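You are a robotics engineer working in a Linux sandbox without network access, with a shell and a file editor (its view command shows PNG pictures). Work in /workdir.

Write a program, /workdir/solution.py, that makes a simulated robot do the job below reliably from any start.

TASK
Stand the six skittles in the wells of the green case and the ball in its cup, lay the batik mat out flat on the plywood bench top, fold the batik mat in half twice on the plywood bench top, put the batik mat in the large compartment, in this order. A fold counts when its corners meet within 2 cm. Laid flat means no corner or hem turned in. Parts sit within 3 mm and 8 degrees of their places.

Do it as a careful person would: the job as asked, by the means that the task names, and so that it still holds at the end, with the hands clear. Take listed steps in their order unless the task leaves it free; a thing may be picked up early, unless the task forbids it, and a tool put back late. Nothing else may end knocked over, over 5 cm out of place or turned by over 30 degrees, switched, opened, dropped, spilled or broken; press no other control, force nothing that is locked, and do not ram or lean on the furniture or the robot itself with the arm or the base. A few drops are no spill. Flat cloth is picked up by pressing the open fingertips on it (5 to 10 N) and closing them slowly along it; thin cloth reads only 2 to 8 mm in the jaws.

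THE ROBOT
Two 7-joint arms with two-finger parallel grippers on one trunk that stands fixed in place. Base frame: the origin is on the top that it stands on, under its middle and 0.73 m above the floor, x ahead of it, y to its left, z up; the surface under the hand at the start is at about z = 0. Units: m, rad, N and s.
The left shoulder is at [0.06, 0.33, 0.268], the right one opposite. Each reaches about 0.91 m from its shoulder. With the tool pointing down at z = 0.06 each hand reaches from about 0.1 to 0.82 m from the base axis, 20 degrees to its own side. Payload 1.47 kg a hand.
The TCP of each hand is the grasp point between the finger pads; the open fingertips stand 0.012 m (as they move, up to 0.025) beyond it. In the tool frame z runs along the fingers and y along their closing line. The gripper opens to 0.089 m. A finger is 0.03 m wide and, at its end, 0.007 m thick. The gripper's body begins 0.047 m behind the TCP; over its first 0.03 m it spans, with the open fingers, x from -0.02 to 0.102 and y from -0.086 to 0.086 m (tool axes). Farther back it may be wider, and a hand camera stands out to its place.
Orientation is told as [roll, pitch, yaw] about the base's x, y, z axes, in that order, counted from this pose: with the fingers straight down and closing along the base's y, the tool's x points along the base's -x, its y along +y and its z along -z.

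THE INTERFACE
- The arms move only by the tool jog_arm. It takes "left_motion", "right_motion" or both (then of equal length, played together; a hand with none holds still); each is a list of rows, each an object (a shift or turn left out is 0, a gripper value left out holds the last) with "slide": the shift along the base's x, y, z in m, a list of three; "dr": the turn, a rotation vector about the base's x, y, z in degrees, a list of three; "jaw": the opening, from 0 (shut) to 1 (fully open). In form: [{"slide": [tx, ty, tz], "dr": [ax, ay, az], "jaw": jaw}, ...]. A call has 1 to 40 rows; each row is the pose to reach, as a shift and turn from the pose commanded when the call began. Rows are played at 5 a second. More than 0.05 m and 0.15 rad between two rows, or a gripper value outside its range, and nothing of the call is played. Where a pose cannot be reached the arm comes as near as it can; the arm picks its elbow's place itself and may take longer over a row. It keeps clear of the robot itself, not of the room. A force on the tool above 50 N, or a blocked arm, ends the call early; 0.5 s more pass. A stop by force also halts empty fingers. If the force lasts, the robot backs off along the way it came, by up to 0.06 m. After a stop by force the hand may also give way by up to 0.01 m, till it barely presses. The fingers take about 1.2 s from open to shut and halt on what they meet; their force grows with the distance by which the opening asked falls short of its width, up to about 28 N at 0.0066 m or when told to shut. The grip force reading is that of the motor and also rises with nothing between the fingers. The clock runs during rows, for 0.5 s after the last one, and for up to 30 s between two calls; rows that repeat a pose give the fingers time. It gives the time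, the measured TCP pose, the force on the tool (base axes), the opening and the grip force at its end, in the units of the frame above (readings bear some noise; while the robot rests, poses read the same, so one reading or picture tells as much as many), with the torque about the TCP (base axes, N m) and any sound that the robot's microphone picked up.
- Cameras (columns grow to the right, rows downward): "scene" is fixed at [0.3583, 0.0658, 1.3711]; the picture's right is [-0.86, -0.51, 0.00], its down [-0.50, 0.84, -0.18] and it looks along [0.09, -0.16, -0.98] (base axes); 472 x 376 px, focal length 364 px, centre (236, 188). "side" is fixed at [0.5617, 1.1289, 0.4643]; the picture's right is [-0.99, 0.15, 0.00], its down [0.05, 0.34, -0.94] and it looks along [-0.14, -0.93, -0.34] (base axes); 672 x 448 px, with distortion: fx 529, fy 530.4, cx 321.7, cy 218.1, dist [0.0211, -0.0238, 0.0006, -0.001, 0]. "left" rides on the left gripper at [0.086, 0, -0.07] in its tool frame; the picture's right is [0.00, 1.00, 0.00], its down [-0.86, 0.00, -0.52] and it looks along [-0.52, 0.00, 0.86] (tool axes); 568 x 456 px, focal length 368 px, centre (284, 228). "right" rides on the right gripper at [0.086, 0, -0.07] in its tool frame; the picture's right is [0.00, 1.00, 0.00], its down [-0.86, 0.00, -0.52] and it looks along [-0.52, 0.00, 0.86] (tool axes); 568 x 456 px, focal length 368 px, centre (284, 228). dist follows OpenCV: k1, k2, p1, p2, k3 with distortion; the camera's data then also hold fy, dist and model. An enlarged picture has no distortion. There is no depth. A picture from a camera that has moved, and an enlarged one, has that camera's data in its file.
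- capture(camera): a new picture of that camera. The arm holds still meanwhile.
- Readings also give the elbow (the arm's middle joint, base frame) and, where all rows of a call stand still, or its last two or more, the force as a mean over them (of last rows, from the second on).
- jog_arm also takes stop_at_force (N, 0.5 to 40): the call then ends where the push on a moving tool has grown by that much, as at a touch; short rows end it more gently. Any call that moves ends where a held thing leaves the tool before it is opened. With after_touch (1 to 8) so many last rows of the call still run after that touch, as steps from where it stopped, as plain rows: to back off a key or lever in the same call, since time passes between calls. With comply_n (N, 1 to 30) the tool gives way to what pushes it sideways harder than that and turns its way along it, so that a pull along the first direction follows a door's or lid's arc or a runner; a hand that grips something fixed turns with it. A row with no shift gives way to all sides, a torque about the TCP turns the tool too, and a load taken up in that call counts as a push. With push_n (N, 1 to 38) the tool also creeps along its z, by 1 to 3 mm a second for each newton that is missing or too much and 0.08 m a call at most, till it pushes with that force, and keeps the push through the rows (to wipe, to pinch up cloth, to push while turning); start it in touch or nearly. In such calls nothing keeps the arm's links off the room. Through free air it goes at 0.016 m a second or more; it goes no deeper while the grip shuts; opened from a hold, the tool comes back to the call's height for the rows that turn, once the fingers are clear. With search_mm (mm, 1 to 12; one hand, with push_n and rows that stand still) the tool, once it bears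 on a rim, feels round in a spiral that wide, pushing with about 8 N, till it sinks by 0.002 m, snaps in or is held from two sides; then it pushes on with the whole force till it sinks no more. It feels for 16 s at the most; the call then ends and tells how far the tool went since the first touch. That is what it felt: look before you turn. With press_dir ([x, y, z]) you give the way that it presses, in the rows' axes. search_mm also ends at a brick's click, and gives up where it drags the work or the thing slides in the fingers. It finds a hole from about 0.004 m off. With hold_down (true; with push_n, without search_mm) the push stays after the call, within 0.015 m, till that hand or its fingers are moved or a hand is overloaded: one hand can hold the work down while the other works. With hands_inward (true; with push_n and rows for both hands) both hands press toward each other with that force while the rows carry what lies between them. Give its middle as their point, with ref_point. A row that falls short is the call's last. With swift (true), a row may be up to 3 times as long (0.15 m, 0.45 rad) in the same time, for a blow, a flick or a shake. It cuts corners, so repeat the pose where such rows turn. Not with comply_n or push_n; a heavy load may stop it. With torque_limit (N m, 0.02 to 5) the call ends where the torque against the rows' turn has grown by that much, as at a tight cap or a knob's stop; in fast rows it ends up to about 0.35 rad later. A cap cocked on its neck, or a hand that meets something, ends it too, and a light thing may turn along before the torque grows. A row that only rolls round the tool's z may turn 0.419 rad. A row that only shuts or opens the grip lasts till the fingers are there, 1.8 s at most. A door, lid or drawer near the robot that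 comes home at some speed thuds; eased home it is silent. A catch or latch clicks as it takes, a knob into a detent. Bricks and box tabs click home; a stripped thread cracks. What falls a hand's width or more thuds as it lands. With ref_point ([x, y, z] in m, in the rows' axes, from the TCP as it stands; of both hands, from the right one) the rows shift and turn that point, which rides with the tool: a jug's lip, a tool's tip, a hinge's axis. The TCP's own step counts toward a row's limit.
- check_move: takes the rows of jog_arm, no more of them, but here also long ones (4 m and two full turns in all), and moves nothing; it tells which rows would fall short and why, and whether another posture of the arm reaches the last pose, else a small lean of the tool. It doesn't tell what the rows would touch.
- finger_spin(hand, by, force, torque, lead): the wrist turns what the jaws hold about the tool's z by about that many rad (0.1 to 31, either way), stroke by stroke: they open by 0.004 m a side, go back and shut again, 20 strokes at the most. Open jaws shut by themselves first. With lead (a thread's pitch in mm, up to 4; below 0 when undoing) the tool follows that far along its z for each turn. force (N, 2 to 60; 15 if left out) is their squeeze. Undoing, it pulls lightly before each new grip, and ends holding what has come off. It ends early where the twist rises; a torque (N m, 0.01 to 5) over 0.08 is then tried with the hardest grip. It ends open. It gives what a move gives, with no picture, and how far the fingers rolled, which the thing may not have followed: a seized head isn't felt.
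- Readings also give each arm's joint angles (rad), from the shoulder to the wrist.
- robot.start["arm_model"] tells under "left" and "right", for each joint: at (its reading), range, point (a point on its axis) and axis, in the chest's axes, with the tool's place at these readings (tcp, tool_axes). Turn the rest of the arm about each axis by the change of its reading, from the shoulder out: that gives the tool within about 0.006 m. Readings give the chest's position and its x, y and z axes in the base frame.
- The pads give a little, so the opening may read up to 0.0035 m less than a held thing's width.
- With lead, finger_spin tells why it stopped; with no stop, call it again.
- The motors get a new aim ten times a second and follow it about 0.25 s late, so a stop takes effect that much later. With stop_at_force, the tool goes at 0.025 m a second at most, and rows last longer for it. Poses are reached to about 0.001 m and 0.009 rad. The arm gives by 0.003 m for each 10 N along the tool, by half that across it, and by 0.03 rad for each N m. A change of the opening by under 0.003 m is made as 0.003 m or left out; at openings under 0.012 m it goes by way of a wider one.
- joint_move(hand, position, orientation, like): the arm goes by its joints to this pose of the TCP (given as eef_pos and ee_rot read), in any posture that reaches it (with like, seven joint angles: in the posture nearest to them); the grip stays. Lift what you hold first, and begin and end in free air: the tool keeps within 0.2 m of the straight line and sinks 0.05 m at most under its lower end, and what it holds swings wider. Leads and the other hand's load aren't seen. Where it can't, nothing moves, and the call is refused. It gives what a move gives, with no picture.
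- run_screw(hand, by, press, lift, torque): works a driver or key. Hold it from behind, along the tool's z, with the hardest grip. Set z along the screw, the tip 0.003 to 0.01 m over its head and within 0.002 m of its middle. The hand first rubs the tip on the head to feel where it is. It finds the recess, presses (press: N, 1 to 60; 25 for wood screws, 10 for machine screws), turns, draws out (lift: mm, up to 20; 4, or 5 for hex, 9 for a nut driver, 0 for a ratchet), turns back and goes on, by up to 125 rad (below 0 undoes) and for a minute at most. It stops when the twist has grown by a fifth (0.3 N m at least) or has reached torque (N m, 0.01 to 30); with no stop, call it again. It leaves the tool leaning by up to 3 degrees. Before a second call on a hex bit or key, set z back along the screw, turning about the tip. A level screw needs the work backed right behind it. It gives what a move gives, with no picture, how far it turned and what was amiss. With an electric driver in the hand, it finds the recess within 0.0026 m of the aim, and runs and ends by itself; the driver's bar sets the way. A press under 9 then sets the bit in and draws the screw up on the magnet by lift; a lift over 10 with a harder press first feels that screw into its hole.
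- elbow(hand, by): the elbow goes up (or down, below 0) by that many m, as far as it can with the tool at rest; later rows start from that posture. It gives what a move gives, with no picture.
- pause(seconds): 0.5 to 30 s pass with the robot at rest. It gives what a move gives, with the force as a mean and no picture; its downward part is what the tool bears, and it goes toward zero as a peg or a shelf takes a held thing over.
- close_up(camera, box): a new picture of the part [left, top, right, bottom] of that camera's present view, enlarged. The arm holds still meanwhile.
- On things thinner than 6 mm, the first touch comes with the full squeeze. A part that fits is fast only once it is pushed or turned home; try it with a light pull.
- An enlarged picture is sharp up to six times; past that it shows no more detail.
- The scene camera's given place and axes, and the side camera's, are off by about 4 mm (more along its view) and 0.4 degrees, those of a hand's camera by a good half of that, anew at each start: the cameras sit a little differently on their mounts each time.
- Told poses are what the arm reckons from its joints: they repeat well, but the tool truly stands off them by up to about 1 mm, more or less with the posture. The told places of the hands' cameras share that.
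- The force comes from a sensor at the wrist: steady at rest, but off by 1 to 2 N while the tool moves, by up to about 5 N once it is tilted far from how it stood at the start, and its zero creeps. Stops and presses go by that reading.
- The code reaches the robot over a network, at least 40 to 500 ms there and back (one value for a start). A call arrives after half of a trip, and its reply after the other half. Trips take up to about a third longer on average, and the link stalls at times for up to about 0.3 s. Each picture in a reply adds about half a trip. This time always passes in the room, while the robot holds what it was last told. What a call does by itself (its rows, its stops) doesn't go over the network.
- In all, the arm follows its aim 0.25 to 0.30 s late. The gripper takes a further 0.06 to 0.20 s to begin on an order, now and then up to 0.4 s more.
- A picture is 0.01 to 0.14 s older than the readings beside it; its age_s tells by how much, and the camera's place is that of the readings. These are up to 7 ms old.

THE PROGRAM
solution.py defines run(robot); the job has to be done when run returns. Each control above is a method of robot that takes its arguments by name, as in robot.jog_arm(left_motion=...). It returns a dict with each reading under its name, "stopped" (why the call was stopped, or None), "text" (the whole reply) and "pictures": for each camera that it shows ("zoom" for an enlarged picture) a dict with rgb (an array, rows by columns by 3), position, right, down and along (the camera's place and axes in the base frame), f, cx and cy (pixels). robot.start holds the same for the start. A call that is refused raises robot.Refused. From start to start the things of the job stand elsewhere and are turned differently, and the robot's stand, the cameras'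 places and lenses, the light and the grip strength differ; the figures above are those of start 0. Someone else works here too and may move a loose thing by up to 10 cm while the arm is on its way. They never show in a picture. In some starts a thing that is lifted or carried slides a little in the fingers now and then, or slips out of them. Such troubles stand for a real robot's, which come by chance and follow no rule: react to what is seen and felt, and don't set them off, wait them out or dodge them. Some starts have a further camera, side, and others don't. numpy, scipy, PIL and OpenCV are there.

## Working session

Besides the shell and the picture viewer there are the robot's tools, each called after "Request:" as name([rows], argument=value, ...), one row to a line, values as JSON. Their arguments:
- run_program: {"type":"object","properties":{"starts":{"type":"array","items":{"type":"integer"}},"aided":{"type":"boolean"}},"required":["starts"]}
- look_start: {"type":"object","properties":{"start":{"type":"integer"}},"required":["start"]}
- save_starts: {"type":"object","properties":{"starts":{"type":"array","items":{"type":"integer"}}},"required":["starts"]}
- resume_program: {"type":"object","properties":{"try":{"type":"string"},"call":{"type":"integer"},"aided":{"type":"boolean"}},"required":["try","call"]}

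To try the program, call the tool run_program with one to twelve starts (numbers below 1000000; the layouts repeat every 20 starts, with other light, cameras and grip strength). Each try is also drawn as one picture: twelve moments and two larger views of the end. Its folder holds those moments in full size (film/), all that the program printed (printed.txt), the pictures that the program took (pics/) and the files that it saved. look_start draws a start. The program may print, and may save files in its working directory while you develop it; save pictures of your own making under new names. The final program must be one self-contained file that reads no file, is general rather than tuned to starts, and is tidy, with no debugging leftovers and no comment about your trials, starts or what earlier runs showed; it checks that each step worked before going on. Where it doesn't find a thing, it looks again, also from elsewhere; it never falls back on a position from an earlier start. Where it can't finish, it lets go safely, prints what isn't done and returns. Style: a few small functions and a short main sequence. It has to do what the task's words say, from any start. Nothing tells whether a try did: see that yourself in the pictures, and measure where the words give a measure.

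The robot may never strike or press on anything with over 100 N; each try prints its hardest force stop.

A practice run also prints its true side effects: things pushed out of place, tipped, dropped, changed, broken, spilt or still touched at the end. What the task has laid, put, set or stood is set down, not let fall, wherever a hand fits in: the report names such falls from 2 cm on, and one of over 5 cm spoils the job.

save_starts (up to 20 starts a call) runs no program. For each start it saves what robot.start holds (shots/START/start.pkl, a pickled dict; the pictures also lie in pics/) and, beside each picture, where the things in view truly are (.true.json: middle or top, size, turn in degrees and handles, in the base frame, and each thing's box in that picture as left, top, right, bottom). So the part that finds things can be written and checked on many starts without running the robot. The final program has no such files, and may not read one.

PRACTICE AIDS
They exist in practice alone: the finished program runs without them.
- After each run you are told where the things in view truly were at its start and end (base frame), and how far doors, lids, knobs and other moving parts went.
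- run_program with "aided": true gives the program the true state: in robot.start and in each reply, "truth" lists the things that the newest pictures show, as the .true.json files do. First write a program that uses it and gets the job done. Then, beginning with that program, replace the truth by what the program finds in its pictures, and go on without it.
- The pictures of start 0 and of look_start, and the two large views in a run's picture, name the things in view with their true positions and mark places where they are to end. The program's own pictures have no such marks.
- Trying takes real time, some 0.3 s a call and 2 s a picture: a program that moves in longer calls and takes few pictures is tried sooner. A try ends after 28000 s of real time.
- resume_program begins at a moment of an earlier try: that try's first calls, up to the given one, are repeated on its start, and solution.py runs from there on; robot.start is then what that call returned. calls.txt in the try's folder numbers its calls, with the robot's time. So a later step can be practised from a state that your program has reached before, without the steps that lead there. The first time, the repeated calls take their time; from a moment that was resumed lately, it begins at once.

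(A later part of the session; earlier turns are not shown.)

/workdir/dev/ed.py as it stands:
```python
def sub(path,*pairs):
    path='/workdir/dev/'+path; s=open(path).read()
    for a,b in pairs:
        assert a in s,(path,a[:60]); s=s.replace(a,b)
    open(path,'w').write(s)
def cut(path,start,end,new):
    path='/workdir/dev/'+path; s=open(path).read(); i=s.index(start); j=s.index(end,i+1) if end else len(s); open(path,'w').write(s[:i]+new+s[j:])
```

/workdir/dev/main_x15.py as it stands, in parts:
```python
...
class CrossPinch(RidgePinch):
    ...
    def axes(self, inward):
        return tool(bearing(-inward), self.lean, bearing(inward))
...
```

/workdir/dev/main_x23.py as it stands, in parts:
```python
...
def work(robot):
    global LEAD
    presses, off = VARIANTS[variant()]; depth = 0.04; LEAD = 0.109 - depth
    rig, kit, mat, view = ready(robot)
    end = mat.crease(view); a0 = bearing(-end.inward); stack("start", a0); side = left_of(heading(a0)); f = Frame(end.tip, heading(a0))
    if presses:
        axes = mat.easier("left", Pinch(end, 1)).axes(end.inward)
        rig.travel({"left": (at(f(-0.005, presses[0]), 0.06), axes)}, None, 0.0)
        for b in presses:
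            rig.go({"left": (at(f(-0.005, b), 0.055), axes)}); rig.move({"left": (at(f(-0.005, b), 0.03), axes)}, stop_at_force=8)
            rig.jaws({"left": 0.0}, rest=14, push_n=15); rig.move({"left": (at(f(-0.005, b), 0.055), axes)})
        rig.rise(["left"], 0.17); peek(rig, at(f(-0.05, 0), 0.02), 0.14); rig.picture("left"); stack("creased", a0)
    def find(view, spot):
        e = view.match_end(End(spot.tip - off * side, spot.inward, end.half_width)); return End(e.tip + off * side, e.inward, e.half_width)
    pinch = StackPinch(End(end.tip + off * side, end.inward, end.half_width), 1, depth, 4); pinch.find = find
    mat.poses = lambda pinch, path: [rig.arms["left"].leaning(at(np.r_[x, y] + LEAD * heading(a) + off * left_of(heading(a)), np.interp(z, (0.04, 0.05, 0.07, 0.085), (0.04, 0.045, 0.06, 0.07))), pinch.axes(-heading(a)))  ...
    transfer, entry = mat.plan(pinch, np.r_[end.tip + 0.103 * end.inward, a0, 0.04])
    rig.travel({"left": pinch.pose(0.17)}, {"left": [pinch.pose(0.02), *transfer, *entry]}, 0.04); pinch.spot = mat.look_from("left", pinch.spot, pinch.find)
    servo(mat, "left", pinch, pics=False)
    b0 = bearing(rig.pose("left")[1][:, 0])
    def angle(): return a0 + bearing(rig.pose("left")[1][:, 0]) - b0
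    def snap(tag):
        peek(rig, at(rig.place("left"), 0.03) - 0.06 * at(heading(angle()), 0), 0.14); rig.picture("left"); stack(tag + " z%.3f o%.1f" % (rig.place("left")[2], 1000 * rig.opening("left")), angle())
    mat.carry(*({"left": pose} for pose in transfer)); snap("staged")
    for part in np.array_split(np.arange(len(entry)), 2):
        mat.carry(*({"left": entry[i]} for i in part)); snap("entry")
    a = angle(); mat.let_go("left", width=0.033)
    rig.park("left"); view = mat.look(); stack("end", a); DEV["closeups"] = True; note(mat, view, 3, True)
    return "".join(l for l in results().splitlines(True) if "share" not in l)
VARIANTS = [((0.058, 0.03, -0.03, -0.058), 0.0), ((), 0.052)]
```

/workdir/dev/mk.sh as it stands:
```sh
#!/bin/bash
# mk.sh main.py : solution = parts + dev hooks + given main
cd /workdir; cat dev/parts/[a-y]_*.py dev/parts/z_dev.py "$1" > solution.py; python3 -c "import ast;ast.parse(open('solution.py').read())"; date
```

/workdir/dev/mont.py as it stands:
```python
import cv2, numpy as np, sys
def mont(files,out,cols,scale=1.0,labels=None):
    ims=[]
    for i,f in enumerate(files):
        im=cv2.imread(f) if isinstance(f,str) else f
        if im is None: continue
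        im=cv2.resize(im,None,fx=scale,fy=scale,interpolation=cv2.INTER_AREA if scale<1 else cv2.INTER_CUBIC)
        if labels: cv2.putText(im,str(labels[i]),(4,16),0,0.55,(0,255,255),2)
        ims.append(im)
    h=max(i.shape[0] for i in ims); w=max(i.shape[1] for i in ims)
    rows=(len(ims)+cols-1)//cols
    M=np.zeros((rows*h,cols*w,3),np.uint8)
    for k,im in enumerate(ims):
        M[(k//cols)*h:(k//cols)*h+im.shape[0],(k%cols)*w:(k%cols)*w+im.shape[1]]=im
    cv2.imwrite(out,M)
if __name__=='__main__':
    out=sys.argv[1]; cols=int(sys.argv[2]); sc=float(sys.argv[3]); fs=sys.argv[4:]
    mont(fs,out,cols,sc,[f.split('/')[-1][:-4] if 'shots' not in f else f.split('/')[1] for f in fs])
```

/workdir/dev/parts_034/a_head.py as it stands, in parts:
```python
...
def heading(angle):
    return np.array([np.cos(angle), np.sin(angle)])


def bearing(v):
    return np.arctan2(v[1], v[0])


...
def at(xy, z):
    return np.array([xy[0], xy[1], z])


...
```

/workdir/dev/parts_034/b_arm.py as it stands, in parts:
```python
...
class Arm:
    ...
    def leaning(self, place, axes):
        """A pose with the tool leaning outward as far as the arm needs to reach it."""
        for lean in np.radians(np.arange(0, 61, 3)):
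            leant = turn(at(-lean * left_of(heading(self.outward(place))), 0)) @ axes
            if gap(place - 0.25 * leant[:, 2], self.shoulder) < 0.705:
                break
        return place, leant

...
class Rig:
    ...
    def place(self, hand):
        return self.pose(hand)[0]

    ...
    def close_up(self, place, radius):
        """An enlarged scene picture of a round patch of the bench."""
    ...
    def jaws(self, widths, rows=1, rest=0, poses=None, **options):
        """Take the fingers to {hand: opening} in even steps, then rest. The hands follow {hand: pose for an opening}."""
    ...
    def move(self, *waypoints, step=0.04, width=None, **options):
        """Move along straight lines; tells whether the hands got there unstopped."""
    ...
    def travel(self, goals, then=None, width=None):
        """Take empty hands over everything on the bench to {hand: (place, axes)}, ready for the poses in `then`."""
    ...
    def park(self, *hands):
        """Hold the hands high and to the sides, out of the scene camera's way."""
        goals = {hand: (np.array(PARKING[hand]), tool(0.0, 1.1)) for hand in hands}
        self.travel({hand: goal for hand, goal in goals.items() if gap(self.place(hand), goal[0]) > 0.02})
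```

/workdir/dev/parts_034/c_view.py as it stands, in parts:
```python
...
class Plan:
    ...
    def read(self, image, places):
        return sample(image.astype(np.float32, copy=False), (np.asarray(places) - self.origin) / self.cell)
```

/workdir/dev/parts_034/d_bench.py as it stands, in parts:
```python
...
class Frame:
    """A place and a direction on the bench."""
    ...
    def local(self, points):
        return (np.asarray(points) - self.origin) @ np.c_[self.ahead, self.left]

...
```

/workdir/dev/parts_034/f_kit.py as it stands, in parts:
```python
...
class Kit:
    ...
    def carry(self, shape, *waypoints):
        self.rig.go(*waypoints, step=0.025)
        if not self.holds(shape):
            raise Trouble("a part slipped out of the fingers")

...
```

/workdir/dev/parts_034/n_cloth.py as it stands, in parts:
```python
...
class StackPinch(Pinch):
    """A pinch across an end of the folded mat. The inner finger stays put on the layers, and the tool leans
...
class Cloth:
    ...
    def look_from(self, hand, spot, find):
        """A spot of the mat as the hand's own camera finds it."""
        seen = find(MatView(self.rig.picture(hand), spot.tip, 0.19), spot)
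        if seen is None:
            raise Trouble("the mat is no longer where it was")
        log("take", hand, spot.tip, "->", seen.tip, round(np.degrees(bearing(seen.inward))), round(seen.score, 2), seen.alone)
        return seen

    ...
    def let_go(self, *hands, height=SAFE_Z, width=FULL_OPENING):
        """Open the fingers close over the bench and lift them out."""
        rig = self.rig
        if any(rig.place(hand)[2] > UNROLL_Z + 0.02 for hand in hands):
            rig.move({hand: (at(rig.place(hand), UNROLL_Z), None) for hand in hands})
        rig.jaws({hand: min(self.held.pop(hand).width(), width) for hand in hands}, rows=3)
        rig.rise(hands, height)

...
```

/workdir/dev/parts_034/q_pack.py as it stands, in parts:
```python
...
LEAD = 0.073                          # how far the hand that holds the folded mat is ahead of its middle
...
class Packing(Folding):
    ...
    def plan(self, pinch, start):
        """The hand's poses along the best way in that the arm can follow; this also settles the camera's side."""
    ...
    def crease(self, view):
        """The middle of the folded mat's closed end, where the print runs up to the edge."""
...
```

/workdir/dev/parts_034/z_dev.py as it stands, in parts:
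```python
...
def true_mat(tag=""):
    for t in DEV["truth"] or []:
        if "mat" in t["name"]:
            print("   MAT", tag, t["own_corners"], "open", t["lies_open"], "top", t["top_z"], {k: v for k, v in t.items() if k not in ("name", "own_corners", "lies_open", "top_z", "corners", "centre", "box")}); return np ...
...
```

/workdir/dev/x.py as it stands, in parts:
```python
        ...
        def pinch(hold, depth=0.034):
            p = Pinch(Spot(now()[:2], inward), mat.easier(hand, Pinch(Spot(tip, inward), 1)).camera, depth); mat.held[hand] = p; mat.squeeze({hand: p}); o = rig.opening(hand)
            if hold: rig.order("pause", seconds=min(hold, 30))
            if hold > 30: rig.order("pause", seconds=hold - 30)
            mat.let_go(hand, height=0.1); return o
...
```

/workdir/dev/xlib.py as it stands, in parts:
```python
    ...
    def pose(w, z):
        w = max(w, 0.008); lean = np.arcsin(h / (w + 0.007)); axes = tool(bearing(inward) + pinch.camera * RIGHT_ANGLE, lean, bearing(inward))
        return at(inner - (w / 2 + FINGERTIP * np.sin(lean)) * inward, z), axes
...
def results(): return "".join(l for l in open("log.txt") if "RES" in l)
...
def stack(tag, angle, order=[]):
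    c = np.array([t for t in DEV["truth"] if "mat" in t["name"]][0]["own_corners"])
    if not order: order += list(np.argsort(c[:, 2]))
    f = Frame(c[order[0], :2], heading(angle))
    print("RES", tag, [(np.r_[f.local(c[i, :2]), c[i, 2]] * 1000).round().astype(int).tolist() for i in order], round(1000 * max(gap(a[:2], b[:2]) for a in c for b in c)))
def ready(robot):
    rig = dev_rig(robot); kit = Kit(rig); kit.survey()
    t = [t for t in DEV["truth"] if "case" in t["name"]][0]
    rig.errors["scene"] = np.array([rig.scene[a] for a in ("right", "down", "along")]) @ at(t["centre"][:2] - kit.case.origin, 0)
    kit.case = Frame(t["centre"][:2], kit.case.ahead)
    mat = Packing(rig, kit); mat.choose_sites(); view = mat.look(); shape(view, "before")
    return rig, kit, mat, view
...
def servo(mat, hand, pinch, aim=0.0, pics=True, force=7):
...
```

Request:
resume_program(try="027_start30", call=252, aided=true)

```text
start 30: the program ran to its end; ended at 533 s after 61 calls; force stops 0; side effects: none; picture: runs/056_start30/film.png
truly, at the start (base frame, m): green game case middle [0.667, 0.127, 0.012], turned 172.0 degrees; red ball middle [0.556, 0.092, 0.02], turned 172.0 degrees; wooden skittle middle [0.755, 0.11, 0.041], turned 172.0 degrees; wooden skittle middle [0.687, 0.114, 0.041], turned 172.0 degrees; wooden skittle middle [0.621, 0.128, 0.041], turned 172.0 degrees; wooden skittle middle [0.738, 0.021, 0.041], turned 172.0 degrees; wooden skittle middle [0.672, 0.036, 0.041], turned 172.0 degrees; wooden skittle middle [0.604, 0.04, 0.041], turned 172.0 degrees; batik mat middle [0.438, 0.165, 0.021], its own corners [[0.494, 0.091, 0.001], [0.332, 0.145, 0.001], [0.384, 0.111, 0.019], [0.538, 0.197, 0.001]], 22% lying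 open; plywood bench top top [0.546, -0.058, 0.0], turned -180.0 degrees; large compartment top [0.66, 0.079, 0.004], turned 172.0 degrees
truly, at the end (base frame, m): green game case middle [0.667, 0.127, 0.012], turned 172.0 degrees; red ball middle [0.577, 0.258, 0.024], turned -177.0 degrees; wooden skittle middle [0.787, 0.234, 0.041], turned 172.0 degrees; wooden skittle middle [0.748, 0.197, 0.041], turned 172.0 degrees; wooden skittle middle [0.678, 0.206, 0.041], turned 172.0 degrees; wooden skittle middle [0.609, 0.216, 0.041], turned 172.0 degrees; wooden skittle middle [0.649, 0.253, 0.041], turned 172.0 degrees; wooden skittle middle [0.718, 0.243, 0.041], turned 172.0 degrees; batik mat middle [0.657, 0.079, 0.008], its own corners [[0.577, 0.155, 0.018], [0.559, 0.153, 0.005], [0.565, 0.157, 0.006], [0.561, 0.146, 0.018]], 26% lying open; plywood bench top top [0.546, -0.058, 0.0], turned -180.0 degrees; large compartment top [0.66, 0.079, 0.004], turned 172.0 degrees
RES start [[0, 0, 1], [6, 6, 1], [-8, -4, 11], [-3, -7, 16]] 17
RES creased [[0, 0, 1], [7, 7, 1], [-7, -3, 11], [-1, -6, 16]] 17
RES up 0.0115
RES staged z0.040 o11.5 [[0, 0, 1], [5, 8, 1], [-3, -6, 13], [7, -3, 15]] 16
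RES entry z0.070 o11.5 [[0, 0, 1], [5, 6, 1], [-2, -7, 15], [11, 0, 15]] 15
RES entry z0.045 o11.2 [[0, 0, 5], [5, 5, 6], [4, -7, 18], [18, 4, 18]] 18
RES end [[0, 0, 5], [5, 5, 6], [3, -7, 18], [18, 4, 18]] 18
```

Request:
resume_program(try="027_start30", call=252, aided=true)

```text
start 30: the program ran to its end; ended at 451 s after 11 calls; force stops 0; side effects: none; picture: runs/057_start30/film.png
truly, at the start (base frame, m): green game case middle [0.667, 0.127, 0.012], turned 172.0 degrees; red ball middle [0.556, 0.092, 0.02], turned 172.0 degrees; wooden skittle middle [0.755, 0.11, 0.041], turned 172.0 degrees; wooden skittle middle [0.687, 0.114, 0.041], turned 172.0 degrees; wooden skittle middle [0.621, 0.128, 0.041], turned 172.0 degrees; wooden skittle middle [0.738, 0.021, 0.041], turned 172.0 degrees; wooden skittle middle [0.672, 0.036, 0.041], turned 172.0 degrees; wooden skittle middle [0.604, 0.04, 0.041], turned 172.0 degrees; batik mat middle [0.438, 0.165, 0.021], its own corners [[0.494, 0.091, 0.001], [0.332, 0.145, 0.001], [0.384, 0.111, 0.019], [0.538, 0.197, 0.001]], 22% lying open; plywood bench top top [0.546, -0.058, 0.0], turned -180.0 degrees; large compartment top [0.66, 0.079, 0.004], turned 172.0 degrees
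truly, at the end (base frame, m): green game case middle [0.667, 0.127, 0.012], turned 172.0 degrees; red ball middle [0.577, 0.258, 0.024], turned -177.0 degrees; wooden skittle middle [0.787, 0.234, 0.041], turned 172.0 degrees; wooden skittle middle [0.748, 0.197, 0.041], turned 172.0 degrees; wooden skittle middle [0.678, 0.206, 0.041], turned 172.0 degrees; wooden skittle middle [0.609, 0.216, 0.041], turned 172.0 degrees; wooden skittle middle [0.649, 0.253, 0.041], turned 172.0 degrees; wooden skittle middle [0.718, 0.243, 0.041], turned 172.0 degrees; batik mat middle [0.363, 0.011, 0.004], its own corners [[0.373, 0.126, 0.016], [0.381, 0.126, 0.001], [0.389, 0.123, 0.001], [0.374, 0.132, 0.011]], 26% lying open; plywood bench top top [0.546, -0.058, 0.0], turned -180.0 degrees; large compartment top [0.66, 0.079, 0.004], turned 172.0 degrees
AttributeError("'NoneType' object has no attribute 'tip'")
```

```bash
cd /workdir; python3 dev/mont.py dev/m1.png 4 0.7 $(ls runs/056*/pics/*.png | tail -12 | grep -E "zoom|left" | sed -n '1p;4p;6p;8p;10p;11p') $(ls runs/057*/pics/*.png | tail -9 | grep -E "zoom|left" | sed -n '1p;3p;4p;5p;7p;8p')
```

```text
(no output)
```

View /workdir/dev/m1.png

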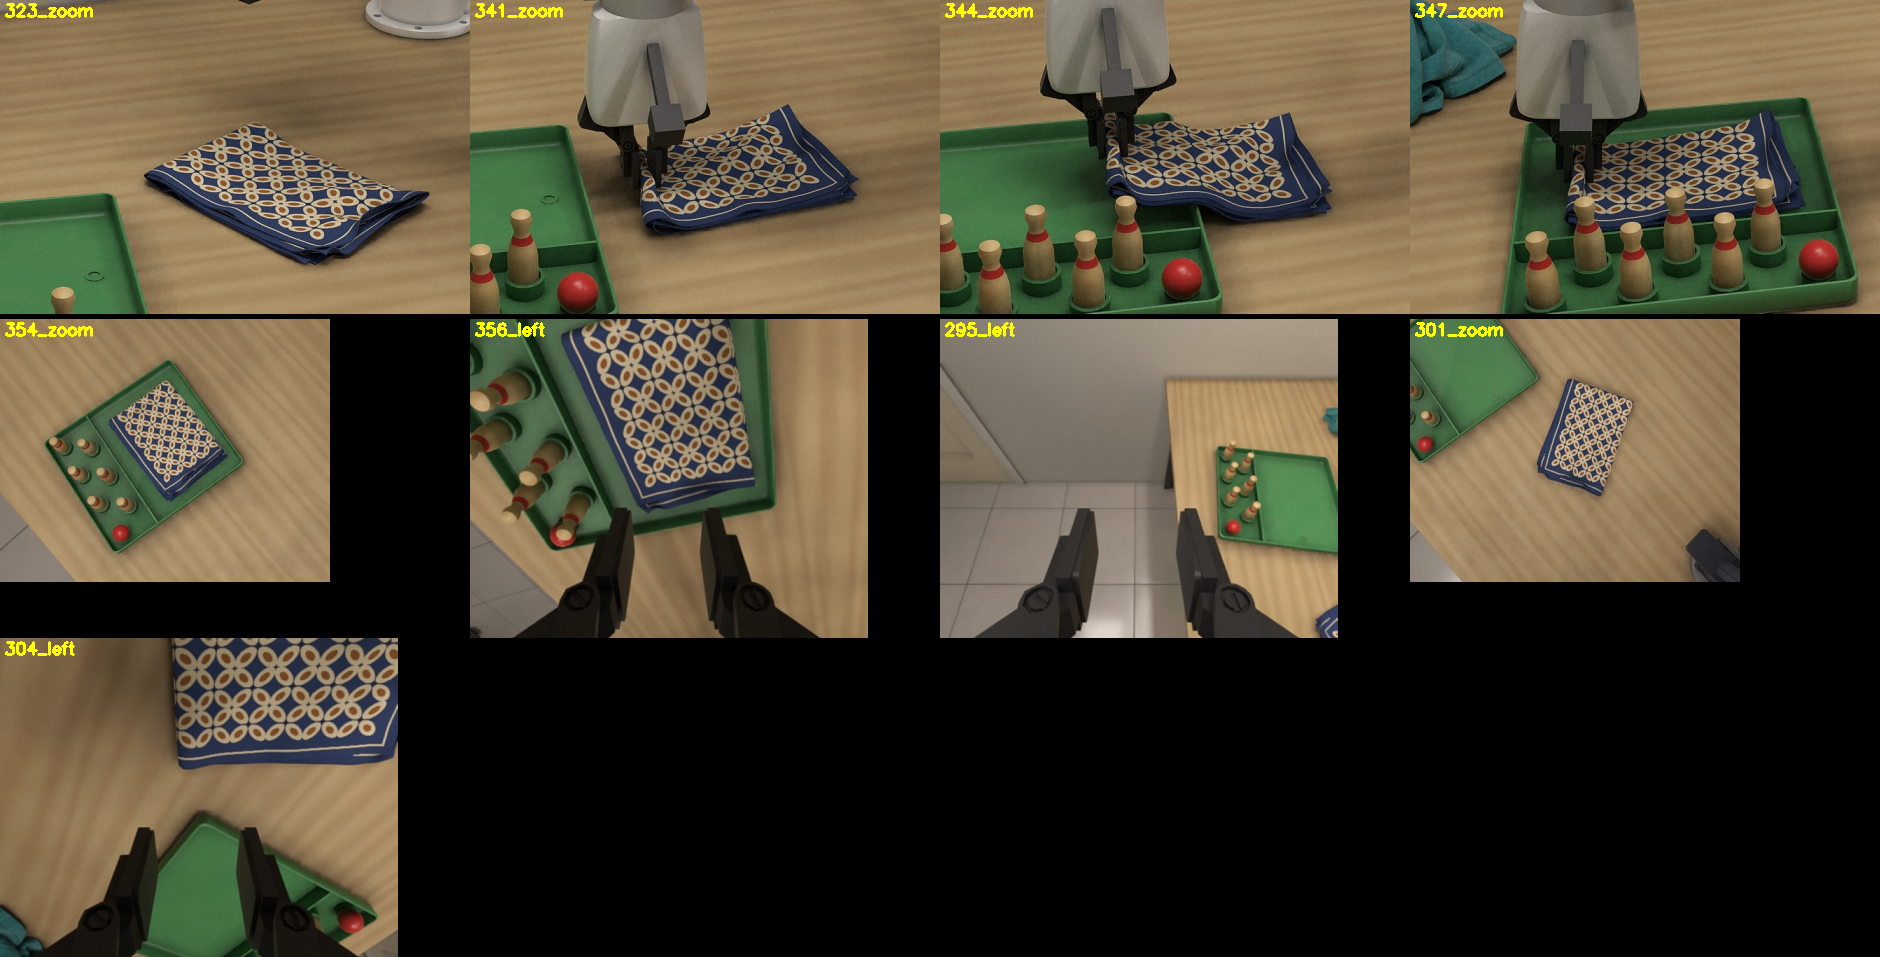

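```bash
cd /workdir/dev; python3 - <<'EOF'
from ed import *
sub('main_x23.py',("; pinch.spot = mat.look_from(\"left\", pinch.spot, pinch.find)",""),("VARIANTS = [((0.058, 0.03, -0.03, -0.058), 0.0), ((), 0.052)]","VARIANTS = [((), 0.052), ((), -0.04)]"))
EOF
echo 0 > counter; ./mk.sh dev/main_x23.py
```

```text
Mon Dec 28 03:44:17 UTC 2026
```

Request:
resume_program(try="027_start30", call=252, aided=true)

```text
start 30: the program ran to its end; ended at 495 s after 39 calls; force stops 0; side effects: none; picture: runs/058_start30/film.png
truly, at the start (base frame, m): green game case middle [0.667, 0.127, 0.012], turned 172.0 degrees; red ball middle [0.556, 0.092, 0.02], turned 172.0 degrees; wooden skittle middle [0.755, 0.11, 0.041], turned 172.0 degrees; wooden skittle middle [0.687, 0.114, 0.041], turned 172.0 degrees; wooden skittle middle [0.621, 0.128, 0.041], turned 172.0 degrees; wooden skittle middle [0.738, 0.021, 0.041], turned 172.0 degrees; wooden skittle middle [0.672, 0.036, 0.041], turned 172.0 degrees; wooden skittle middle [0.604, 0.04, 0.041], turned 172.0 degrees; batik mat middle [0.438, 0.165, 0.021], its own corners [[0.494, 0.091, 0.001], [0.332, 0.145, 0.001], [0.384, 0.111, 0.019], [0.538, 0.197, 0.001]], 22% lying open; plywood bench top top [0.546, -0.058, 0.0], turned -180.0 degrees; large compartment top [0.66, 0.079, 0.004], turned 172.0 degrees
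truly, at the end (base frame, m): green game case middle [0.667, 0.127, 0.012], turned 172.0 degrees; red ball middle [0.577, 0.258, 0.024], turned -177.0 degrees; wooden skittle middle [0.787, 0.234, 0.041], turned 172.0 degrees; wooden skittle middle [0.748, 0.197, 0.041], turned 172.0 degrees; wooden skittle middle [0.678, 0.206, 0.041], turned 172.0 degrees; wooden skittle middle [0.609, 0.216, 0.041], turned 172.0 degrees; wooden skittle middle [0.649, 0.253, 0.041], turned 172.0 degrees; wooden skittle middle [0.718, 0.243, 0.041], turned 172.0 degrees; batik mat middle [0.666, 0.097, 0.01], its own corners [[0.613, 0.182, 0.037], [0.582, 0.188, 0.008], [0.613, 0.185, 0.027], [0.6, 0.185, 0.029]], 25% lying open; plywood bench top top [0.546, -0.058, 0.0], turned -180.0 degrees; large compartment top [0.66, 0.079, 0.004], turned 172.0 degrees
RES start [[0, 0, 1], [6, 6, 1], [-8, -4, 11], [-3, -7, 16]] 17
RES up 0.0124
RES staged z0.040 o12.8 [[0, 0, 1], [5, 7, 1], [-8, -6, 12], [3, 3, 16]] 19
RES entry z0.069 o12.8 [[0, 0, 2], [16, 8, 1], [2, 2, 13], [16, 6, 16]] 18
RES entry z0.045 o12.8 [[0, 0, 8], [31, 2, 27], [18, 0, 29], [33, -2, 38]] 33
RES end [[0, 0, 8], [31, 2, 27], [18, 0, 29], [32, -1, 37]] 32
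```

Request:
resume_program(try="027_start30", call=252, aided=true)

```text
start 30: the program ran to its end; ended at 495 s after 38 calls; force stops 0; side effects: none; picture: runs/059_start30/film.png
truly, at the start (base frame, m): green game case middle [0.667, 0.127, 0.012], turned 172.0 degrees; red ball middle [0.556, 0.092, 0.02], turned 172.0 degrees; wooden skittle middle [0.755, 0.11, 0.041], turned 172.0 degrees; wooden skittle middle [0.687, 0.114, 0.041], turned 172.0 degrees; wooden skittle middle [0.621, 0.128, 0.041], turned 172.0 degrees; wooden skittle middle [0.738, 0.021, 0.041], turned 172.0 degrees; wooden skittle middle [0.672, 0.036, 0.041], turned 172.0 degrees; wooden skittle middle [0.604, 0.04, 0.041], turned 172.0 degrees; batik mat middle [0.438, 0.165, 0.021], its own corners [[0.494, 0.091, 0.001], [0.332, 0.145, 0.001], [0.384, 0.111, 0.019], [0.538, 0.197, 0.001]], 22% lying open; plywood bench top top [0.546, -0.058, 0.0], turned -180.0 degrees; large compartment top [0.66, 0.079, 0.004], turned 172.0 degrees
truly, at the end (base frame, m): green game case middle [0.667, 0.127, 0.012], turned 172.0 degrees; red ball middle [0.577, 0.258, 0.024], turned -177.0 degrees; wooden skittle middle [0.787, 0.234, 0.041], turned 172.0 degrees; wooden skittle middle [0.748, 0.197, 0.041], turned 172.0 degrees; wooden skittle middle [0.678, 0.206, 0.041], turned 172.0 degrees; wooden skittle middle [0.609, 0.216, 0.041], turned 172.0 degrees; wooden skittle middle [0.649, 0.253, 0.041], turned 172.0 degrees; wooden skittle middle [0.718, 0.243, 0.041], turned 172.0 degrees; batik mat middle [0.677, 0.056, 0.01], its own corners [[0.577, 0.106, 0.023], [0.565, 0.111, 0.006], [0.58, 0.115, 0.007], [0.572, 0.106, 0.016]], 24% lying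 open; plywood bench top top [0.546, -0.058, 0.0], turned -180.0 degrees; large compartment top [0.66, 0.079, 0.004], turned 172.0 degrees
RES start [[0, 0, 1], [6, 6, 1], [-8, -4, 11], [-3, -7, 16]] 17
RES up 0.0065
RES staged z0.040 o5.2 [[0, 0, 1], [5, 7, 1], [-8, -5, 10], [-3, -8, 15]] 18
RES entry z0.069 o5.2 [[0, 0, 2], [7, 8, 2], [-3, -5, 11], [2, -7, 16]] 16
RES entry z0.045 o5.2 [[0, 0, 6], [13, 6, 7], [8, -5, 17], [13, -3, 23]] 15
RES end [[0, 0, 6], [14, 6, 7], [8, -4, 16], [13, -3, 23]] 16
```

```bash
cd /workdir; python3 dev/mont.py dev/m1.png 4 0.7 $(ls runs/058*/pics/*.png | tail -9 | grep -E "zoom|left" | sed -n '1p;3p;5p;8p') $(ls runs/059*/pics/*.png | tail -9 | grep -E "zoom|left" | sed -n '1p;3p;5p;8p')
```

```text
(no output)
```

View /workdir/dev/m1.png

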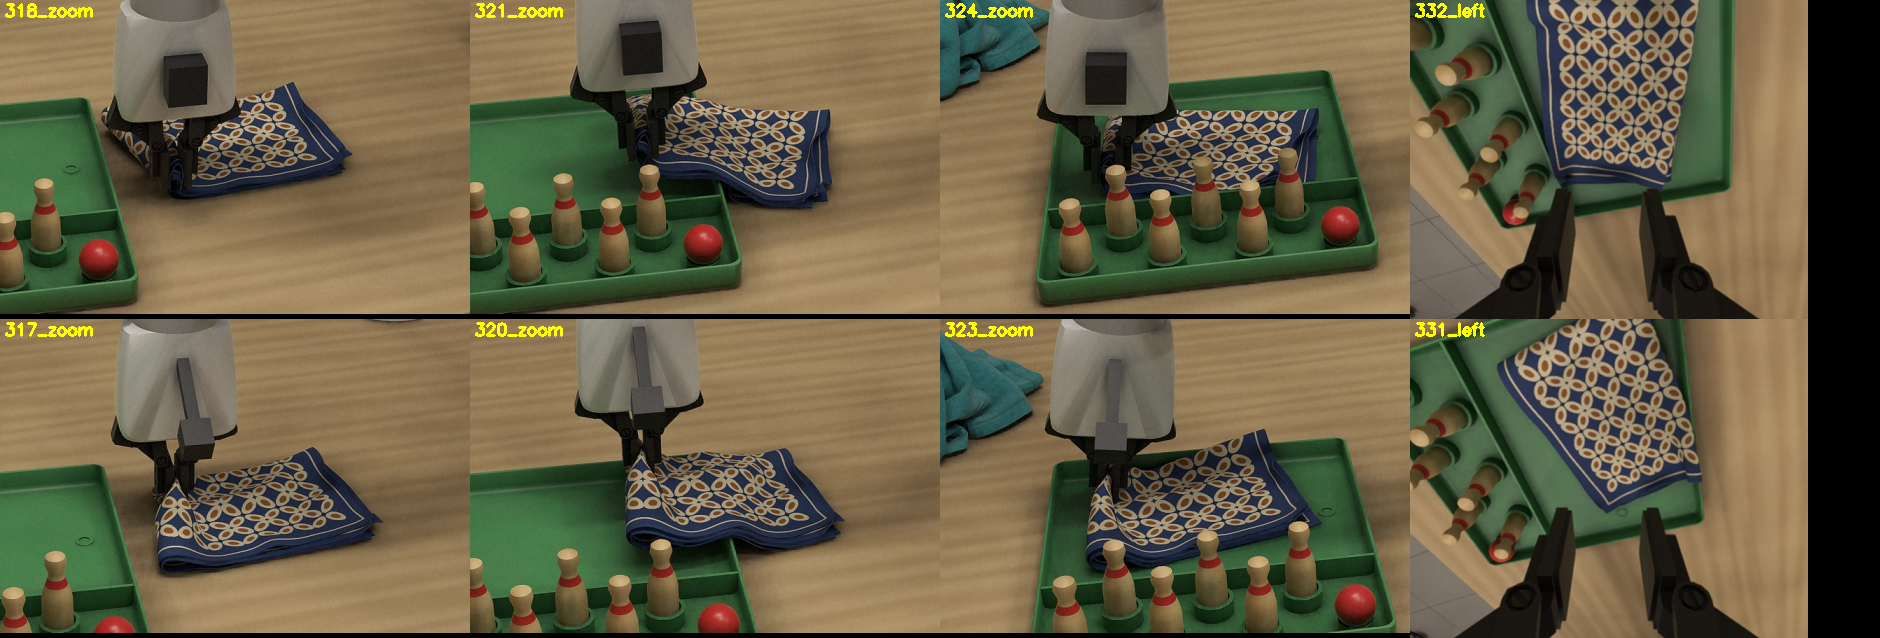

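```bash
cd /workdir; for r in 040 041 042 043 044 045 046 047 048; do echo == $r; grep RES runs/${r}_start30/log.txt | cut -c1-150; done
```

```text
== 040
RES start [[0, 0, 1], [6, 6, 1], [-8, -4, 11], [-3, -7, 16]] 17
RES staged z0.040 [[0, 0, 1], [6, 7, 1], [-9, -3, 12], [-1, -5, 16]] 18
RES entry z0.085 [[0, 0, 1], [6, 7, 1], [-7, -6, 14], [6, 0, 15]] 19
RES entry z0.078 [[0, 0, 1], [6, 6, 1], [-2, -6, 14], [13, 3, 14]] 17
RES entry z0.070 [[0, 0, 30], [6, 6, 29], [5, -7, 44], [21, 5, 41]] 21
RES entry z0.050 [[0, 0, 5], [5, 5, 5], [1, -7, 18], [16, 5, 18]] 20
RES end [[0, 0, 5], [5, 5, 5], [1, -7, 18], [16, 5, 18]] 20
== 041
RES start [[0, 0, 1], [6, 6, 1], [-8, -4, 11], [-3, -7, 16]] 17
RES staged z0.040 [[0, 0, 1], [6, 6, 1], [-8, -4, 12], [-1, -6, 16]] 18
RES entry z0.061 [[0, 0, 1], [6, 7, 1], [-4, -7, 15], [10, 0, 15]] 17
RES entry z0.059 [[0, 0, 1], [6, 6, 1], [0, -6, 14], [14, 2, 15]] 16
RES entry z0.052 [[0, 0, 4], [0, 5, 15], [-6, -7, 27], [9, 4, 40]] 18
RES entry z0.039 [[0, 0, 5], [5, 5, 5], [3, -7, 18], [18, 4, 18]] 18
RES end [[0, 0, 5], [5, 5, 5], [3, -7, 18], [18, 4, 18]] 18
== 042
RES start [[0, 0, 1], [6, 6, 1], [-8, -4, 11], [-3, -7, 16]] 17
== 043
RES start [[0, 0, 1], [6, 6, 1], [-8, -4, 11], [-3, -7, 16]] 17
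RES staged z0.040 [[0, 0, 1], [6, 6, 1], [-10, -3, 11], [-3, -6, 16]] 18
RES entry z0.070 [[0, 0, 1], [7, 5, 1], [-3, -2, 13], [11, 2, 16]] 14
RES entry z0.066 [[0, 0, 1], [6, 5, 1], [-1, -2, 14], [14, 3, 16]] 15
RES entry z0.059 [[0, 0, 20], [7, 6, 23], [1, -3, 35], [19, 5, 40]] 19
RES entry z0.044 [[0, 0, 5], [7, 4, 5], [1, -4, 18], [16, 2, 19]] 16
RES end [[0, 0, 5], [7, 4, 5], [1, -4, 18], [16, 2, 19]] 16
== 044
RES start [[0, 0, 1], [6, 6, 1], [-8, -4, 11], [-3, -7, 16]] 17
RES staged z0.040 [[0, 0, 1], [6, 7, 1], [-9, -4, 12], [-1, -5, 16]] 18
RES entry z0.150 [[0, 0, 1], [7, 5, 2], [-5, -6, 14], [10, -1, 14]] 17
RES entry z0.133 [[0, 0, 1], [6, 7, 1], [-5, -6, 13], [11, 5, 12]] 20
RES entry z0.112 [[0, 0, 21], [2, 4, 20], [0, -10, 35], [12, 5, 25]] 19
RES entry z0.059 [[0, 0, 5], [4, 4, 6], [-3, -9, 19], [14, 5, 16]] 22
RES stroke 0.009 [[0, 0, 5], [4, 4, 6], [-3, -9, 19], [15, 4, 16]] 22
RES stroke 0.006 [[0, 0, 5], [4, 4, 6], [-3, -9, 19], [12, 3, 18]] 19
RES stroke 0.003 [[0, 0, 5], [-3, -1, 6], [-36, -27, 5], [-33, -12, 16]] 46
RES end [[0, 0, 5], [-3, -1, 6], [-36, -27, 5], [-33, -12, 16]] 46
== 045
== 046
== 047
== 048
RES start [[0, 0, 1], [6, 6, 1], [-8, -4, 11], [-3, -7, 16]] 17
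RES drag [ 0.013 -0.027] 10 [[0, 0, 1], [6, 7, 1], [-9, -3, 11], [-3, -6, 16]] 18
```

```bash
cd /workdir/dev; cat > main_x24.py <<'EOF'
exec(open("/workdir/dev/xlib.py").read())
def work(robot):
    global LEAD
    depth = 0.04; LEAD = 0.109 - depth
    rig, kit, mat, view = ready(robot)
    end = mat.crease(view); a0 = bearing(-end.inward); stack("start", a0); rig.close_up(view.middle, 0.13)
    pinch = StackPinch(end, 1, depth, 4)
    mat.poses = lambda pinch, path: [rig.arms["left"].leaning(at(np.r_[x, y] + LEAD * heading(a), np.interp(z, (0.04, 0.05, 0.07, 0.085), (0.04, 0.045, 0.06, 0.07))), pinch.axes(-heading(a))) for x, y, a, z in path]
    transfer, entry = mat.plan(pinch, np.r_[end.tip + 0.103 * end.inward, a0, 0.04])
    rig.travel({"left": pinch.pose(0.17)}, {"left": [pinch.pose(0.02), *transfer, *entry]}, 0.04); pinch.spot = mat.look_from("left", pinch.spot, pinch.find)
    servo(mat, "left", pinch, pics=False)
    b0 = bearing(rig.pose("left")[1][:, 0])
    mat.carry(*({"left": pose} for pose in transfer + entry))
    a = a0 + bearing(rig.pose("left")[1][:, 0]) - b0; axes = rig.pose("left")[1]
    f = Frame(rig.place("left")[:2] - LEAD * heading(a), heading(a)); mat.let_go("left", width=0.033)
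    def snap(tag):
        rig.park("left"); rig.close_up(f.origin, 0.13); stack(tag, a); true_mat()
    snap("packed")
    def stroke(p, way, force, rest=4):
        rig.travel({"left": (at(p, 0.055), axes)}, None, 0.0)
        rig.move({"left": (at(p, 0.03), axes)}, stop_at_force=2); rig.jaws({"left": 0.0}, rest=rest, push_n=force, hold_down=True)
        if way is not None: rig.move({"left": (rig.place("left") + at(way, 0), None)}, step=0.003, push_n=force)
        rig.move({"left": (at(rig.place("left"), 0.06), None)}); snap(f"stroke {f.local(p)} {None if way is None else f.local(f.origin + way)} {force}")
    stroke(f(-0.04, 0.035), -0.012 * f.ahead, 3)
    stroke(f(-0.085, 0.055), None, 12, 14)
    stroke(f(-0.04, 0.035), 0.012 * f.ahead, 10)
    stroke(f(-0.06, 0.035), -0.012 * f.left, 3)
    stroke(f(-0.04, 0.0), -0.012 * f.ahead, 20)
    return "".join(l for l in results().splitlines(True) if "share" not in l)
EOF
./mk.sh dev/main_x24.py
```

```text
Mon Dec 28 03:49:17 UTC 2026
```

Request:
resume_program(try="027_start30", call=252, aided=true)

```text
start 30: the program ran to its end; ended at 580 s after 71 calls; force stops 0; side effects: none; picture: runs/060_start30/film.png
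truly, at the start (base frame, m): green game case middle [0.667, 0.127, 0.012], turned 172.0 degrees; red ball middle [0.556, 0.092, 0.02], turned 172.0 degrees; wooden skittle middle [0.755, 0.11, 0.041], turned 172.0 degrees; wooden skittle middle [0.687, 0.114, 0.041], turned 172.0 degrees; wooden skittle middle [0.621, 0.128, 0.041], turned 172.0 degrees; wooden skittle middle [0.738, 0.021, 0.041], turned 172.0 degrees; wooden skittle middle [0.672, 0.036, 0.041], turned 172.0 degrees; wooden skittle middle [0.604, 0.04, 0.041], turned 172.0 degrees; batik mat middle [0.438, 0.165, 0.021], its own corners [[0.494, 0.091, 0.001], [0.332, 0.145, 0.001], [0.384, 0.111, 0.019], [0.538, 0.197, 0.001]], 22% lying open; plywood bench top top [0.546, -0.058, 0.0], turned -180.0 degrees; large compartment top [0.66, 0.079, 0.004], turned 172.0 degrees
truly, at the end (base frame, m): green game case middle [0.667, 0.127, 0.012], turned 172.0 degrees; red ball middle [0.577, 0.258, 0.024], turned -177.0 degrees; wooden skittle middle [0.787, 0.233, 0.041], turned 172.0 degrees; wooden skittle middle [0.748, 0.197, 0.041], turned 172.0 degrees; wooden skittle middle [0.679, 0.206, 0.041], turned 172.0 degrees; wooden skittle middle [0.61, 0.215, 0.041], turned 172.0 degrees; wooden skittle middle [0.649, 0.253, 0.041], turned 172.0 degrees; wooden skittle middle [0.719, 0.243, 0.041], turned 172.0 degrees; batik mat middle [0.661, 0.076, 0.008], its own corners [[0.574, 0.15, 0.022], [0.565, 0.151, 0.006], [0.578, 0.157, 0.006], [0.565, 0.143, 0.014]], 26% lying open; plywood bench top top [0.546, -0.058, 0.0], turned -180.0 degrees; large compartment top [0.661, 0.079, 0.004], turned 172.0 degrees
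RES start [[0, 0, 1], [6, 6, 1], [-8, -4, 11], [-3, -7, 16]] 17
RES up 0.0112
RES packed [[0, 0, 5], [5, 5, 5], [4, -7, 19], [20, 8, 17]] 22
RES stroke [-0.04   0.035] [-0.012 -0.   ] 3 [[0, 0, 5], [5, 5, 6], [-4, -10, 17], [10, 4, 18]] 20
RES stroke [-0.085  0.055] None 12 [[0, 0, 5], [5, 5, 6], [-5, -9, 16], [9, 5, 18]] 20
RES stroke [-0.04   0.035] [0.012 0.   ] 10 [[0, 0, 6], [12, 8, 6], [5, -3, 18], [22, 11, 19]] 24
RES stroke [-0.06   0.035] [-0.    -0.012] 3 [[0, 0, 6], [12, 7, 6], [5, -9, 18], [18, 0, 21]] 18
RES stroke [-0.04  0.  ] [-0.012 -0.   ] 20 [[0, 0, 6], [12, 8, 6], [1, -8, 14], [9, 0, 22]] 19
```

```bash
cd /workdir; R=$(ls -d runs/* | tail -1); grep MAT $R/log.txt | tail -6 | cut -c1-130; python3 dev/mont.py dev/m1.png 4 1 $(ls $R/pics/*zoom*.png | tail -7)
```

```text
   MAT  [[0.582, 0.159, 0.017], [0.561, 0.154, 0.005], [0.567, 0.158, 0.005], [0.564, 0.147, 0.019]] open 0.26 top 0.029 {}
   MAT  [[0.572, 0.157, 0.018], [0.561, 0.154, 0.005], [0.567, 0.158, 0.006], [0.556, 0.145, 0.017]] open 0.26 top 0.026 {}
   MAT  [[0.573, 0.157, 0.018], [0.563, 0.153, 0.005], [0.569, 0.157, 0.006], [0.557, 0.145, 0.016]] open 0.26 top 0.026 {}
   MAT  [[0.588, 0.16, 0.019], [0.565, 0.152, 0.006], [0.578, 0.158, 0.006], [0.57, 0.148, 0.018]] open 0.26 top 0.03 {}
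   MAT  [[0.583, 0.15, 0.021], [0.565, 0.152, 0.006], [0.578, 0.157, 0.006], [0.569, 0.142, 0.018]] open 0.26 top 0.027 {}
   MAT  [[0.574, 0.15, 0.022], [0.565, 0.151, 0.006], [0.578, 0.157, 0.006], [0.565, 0.143, 0.014]] open 0.26 top 0.024 {}
```

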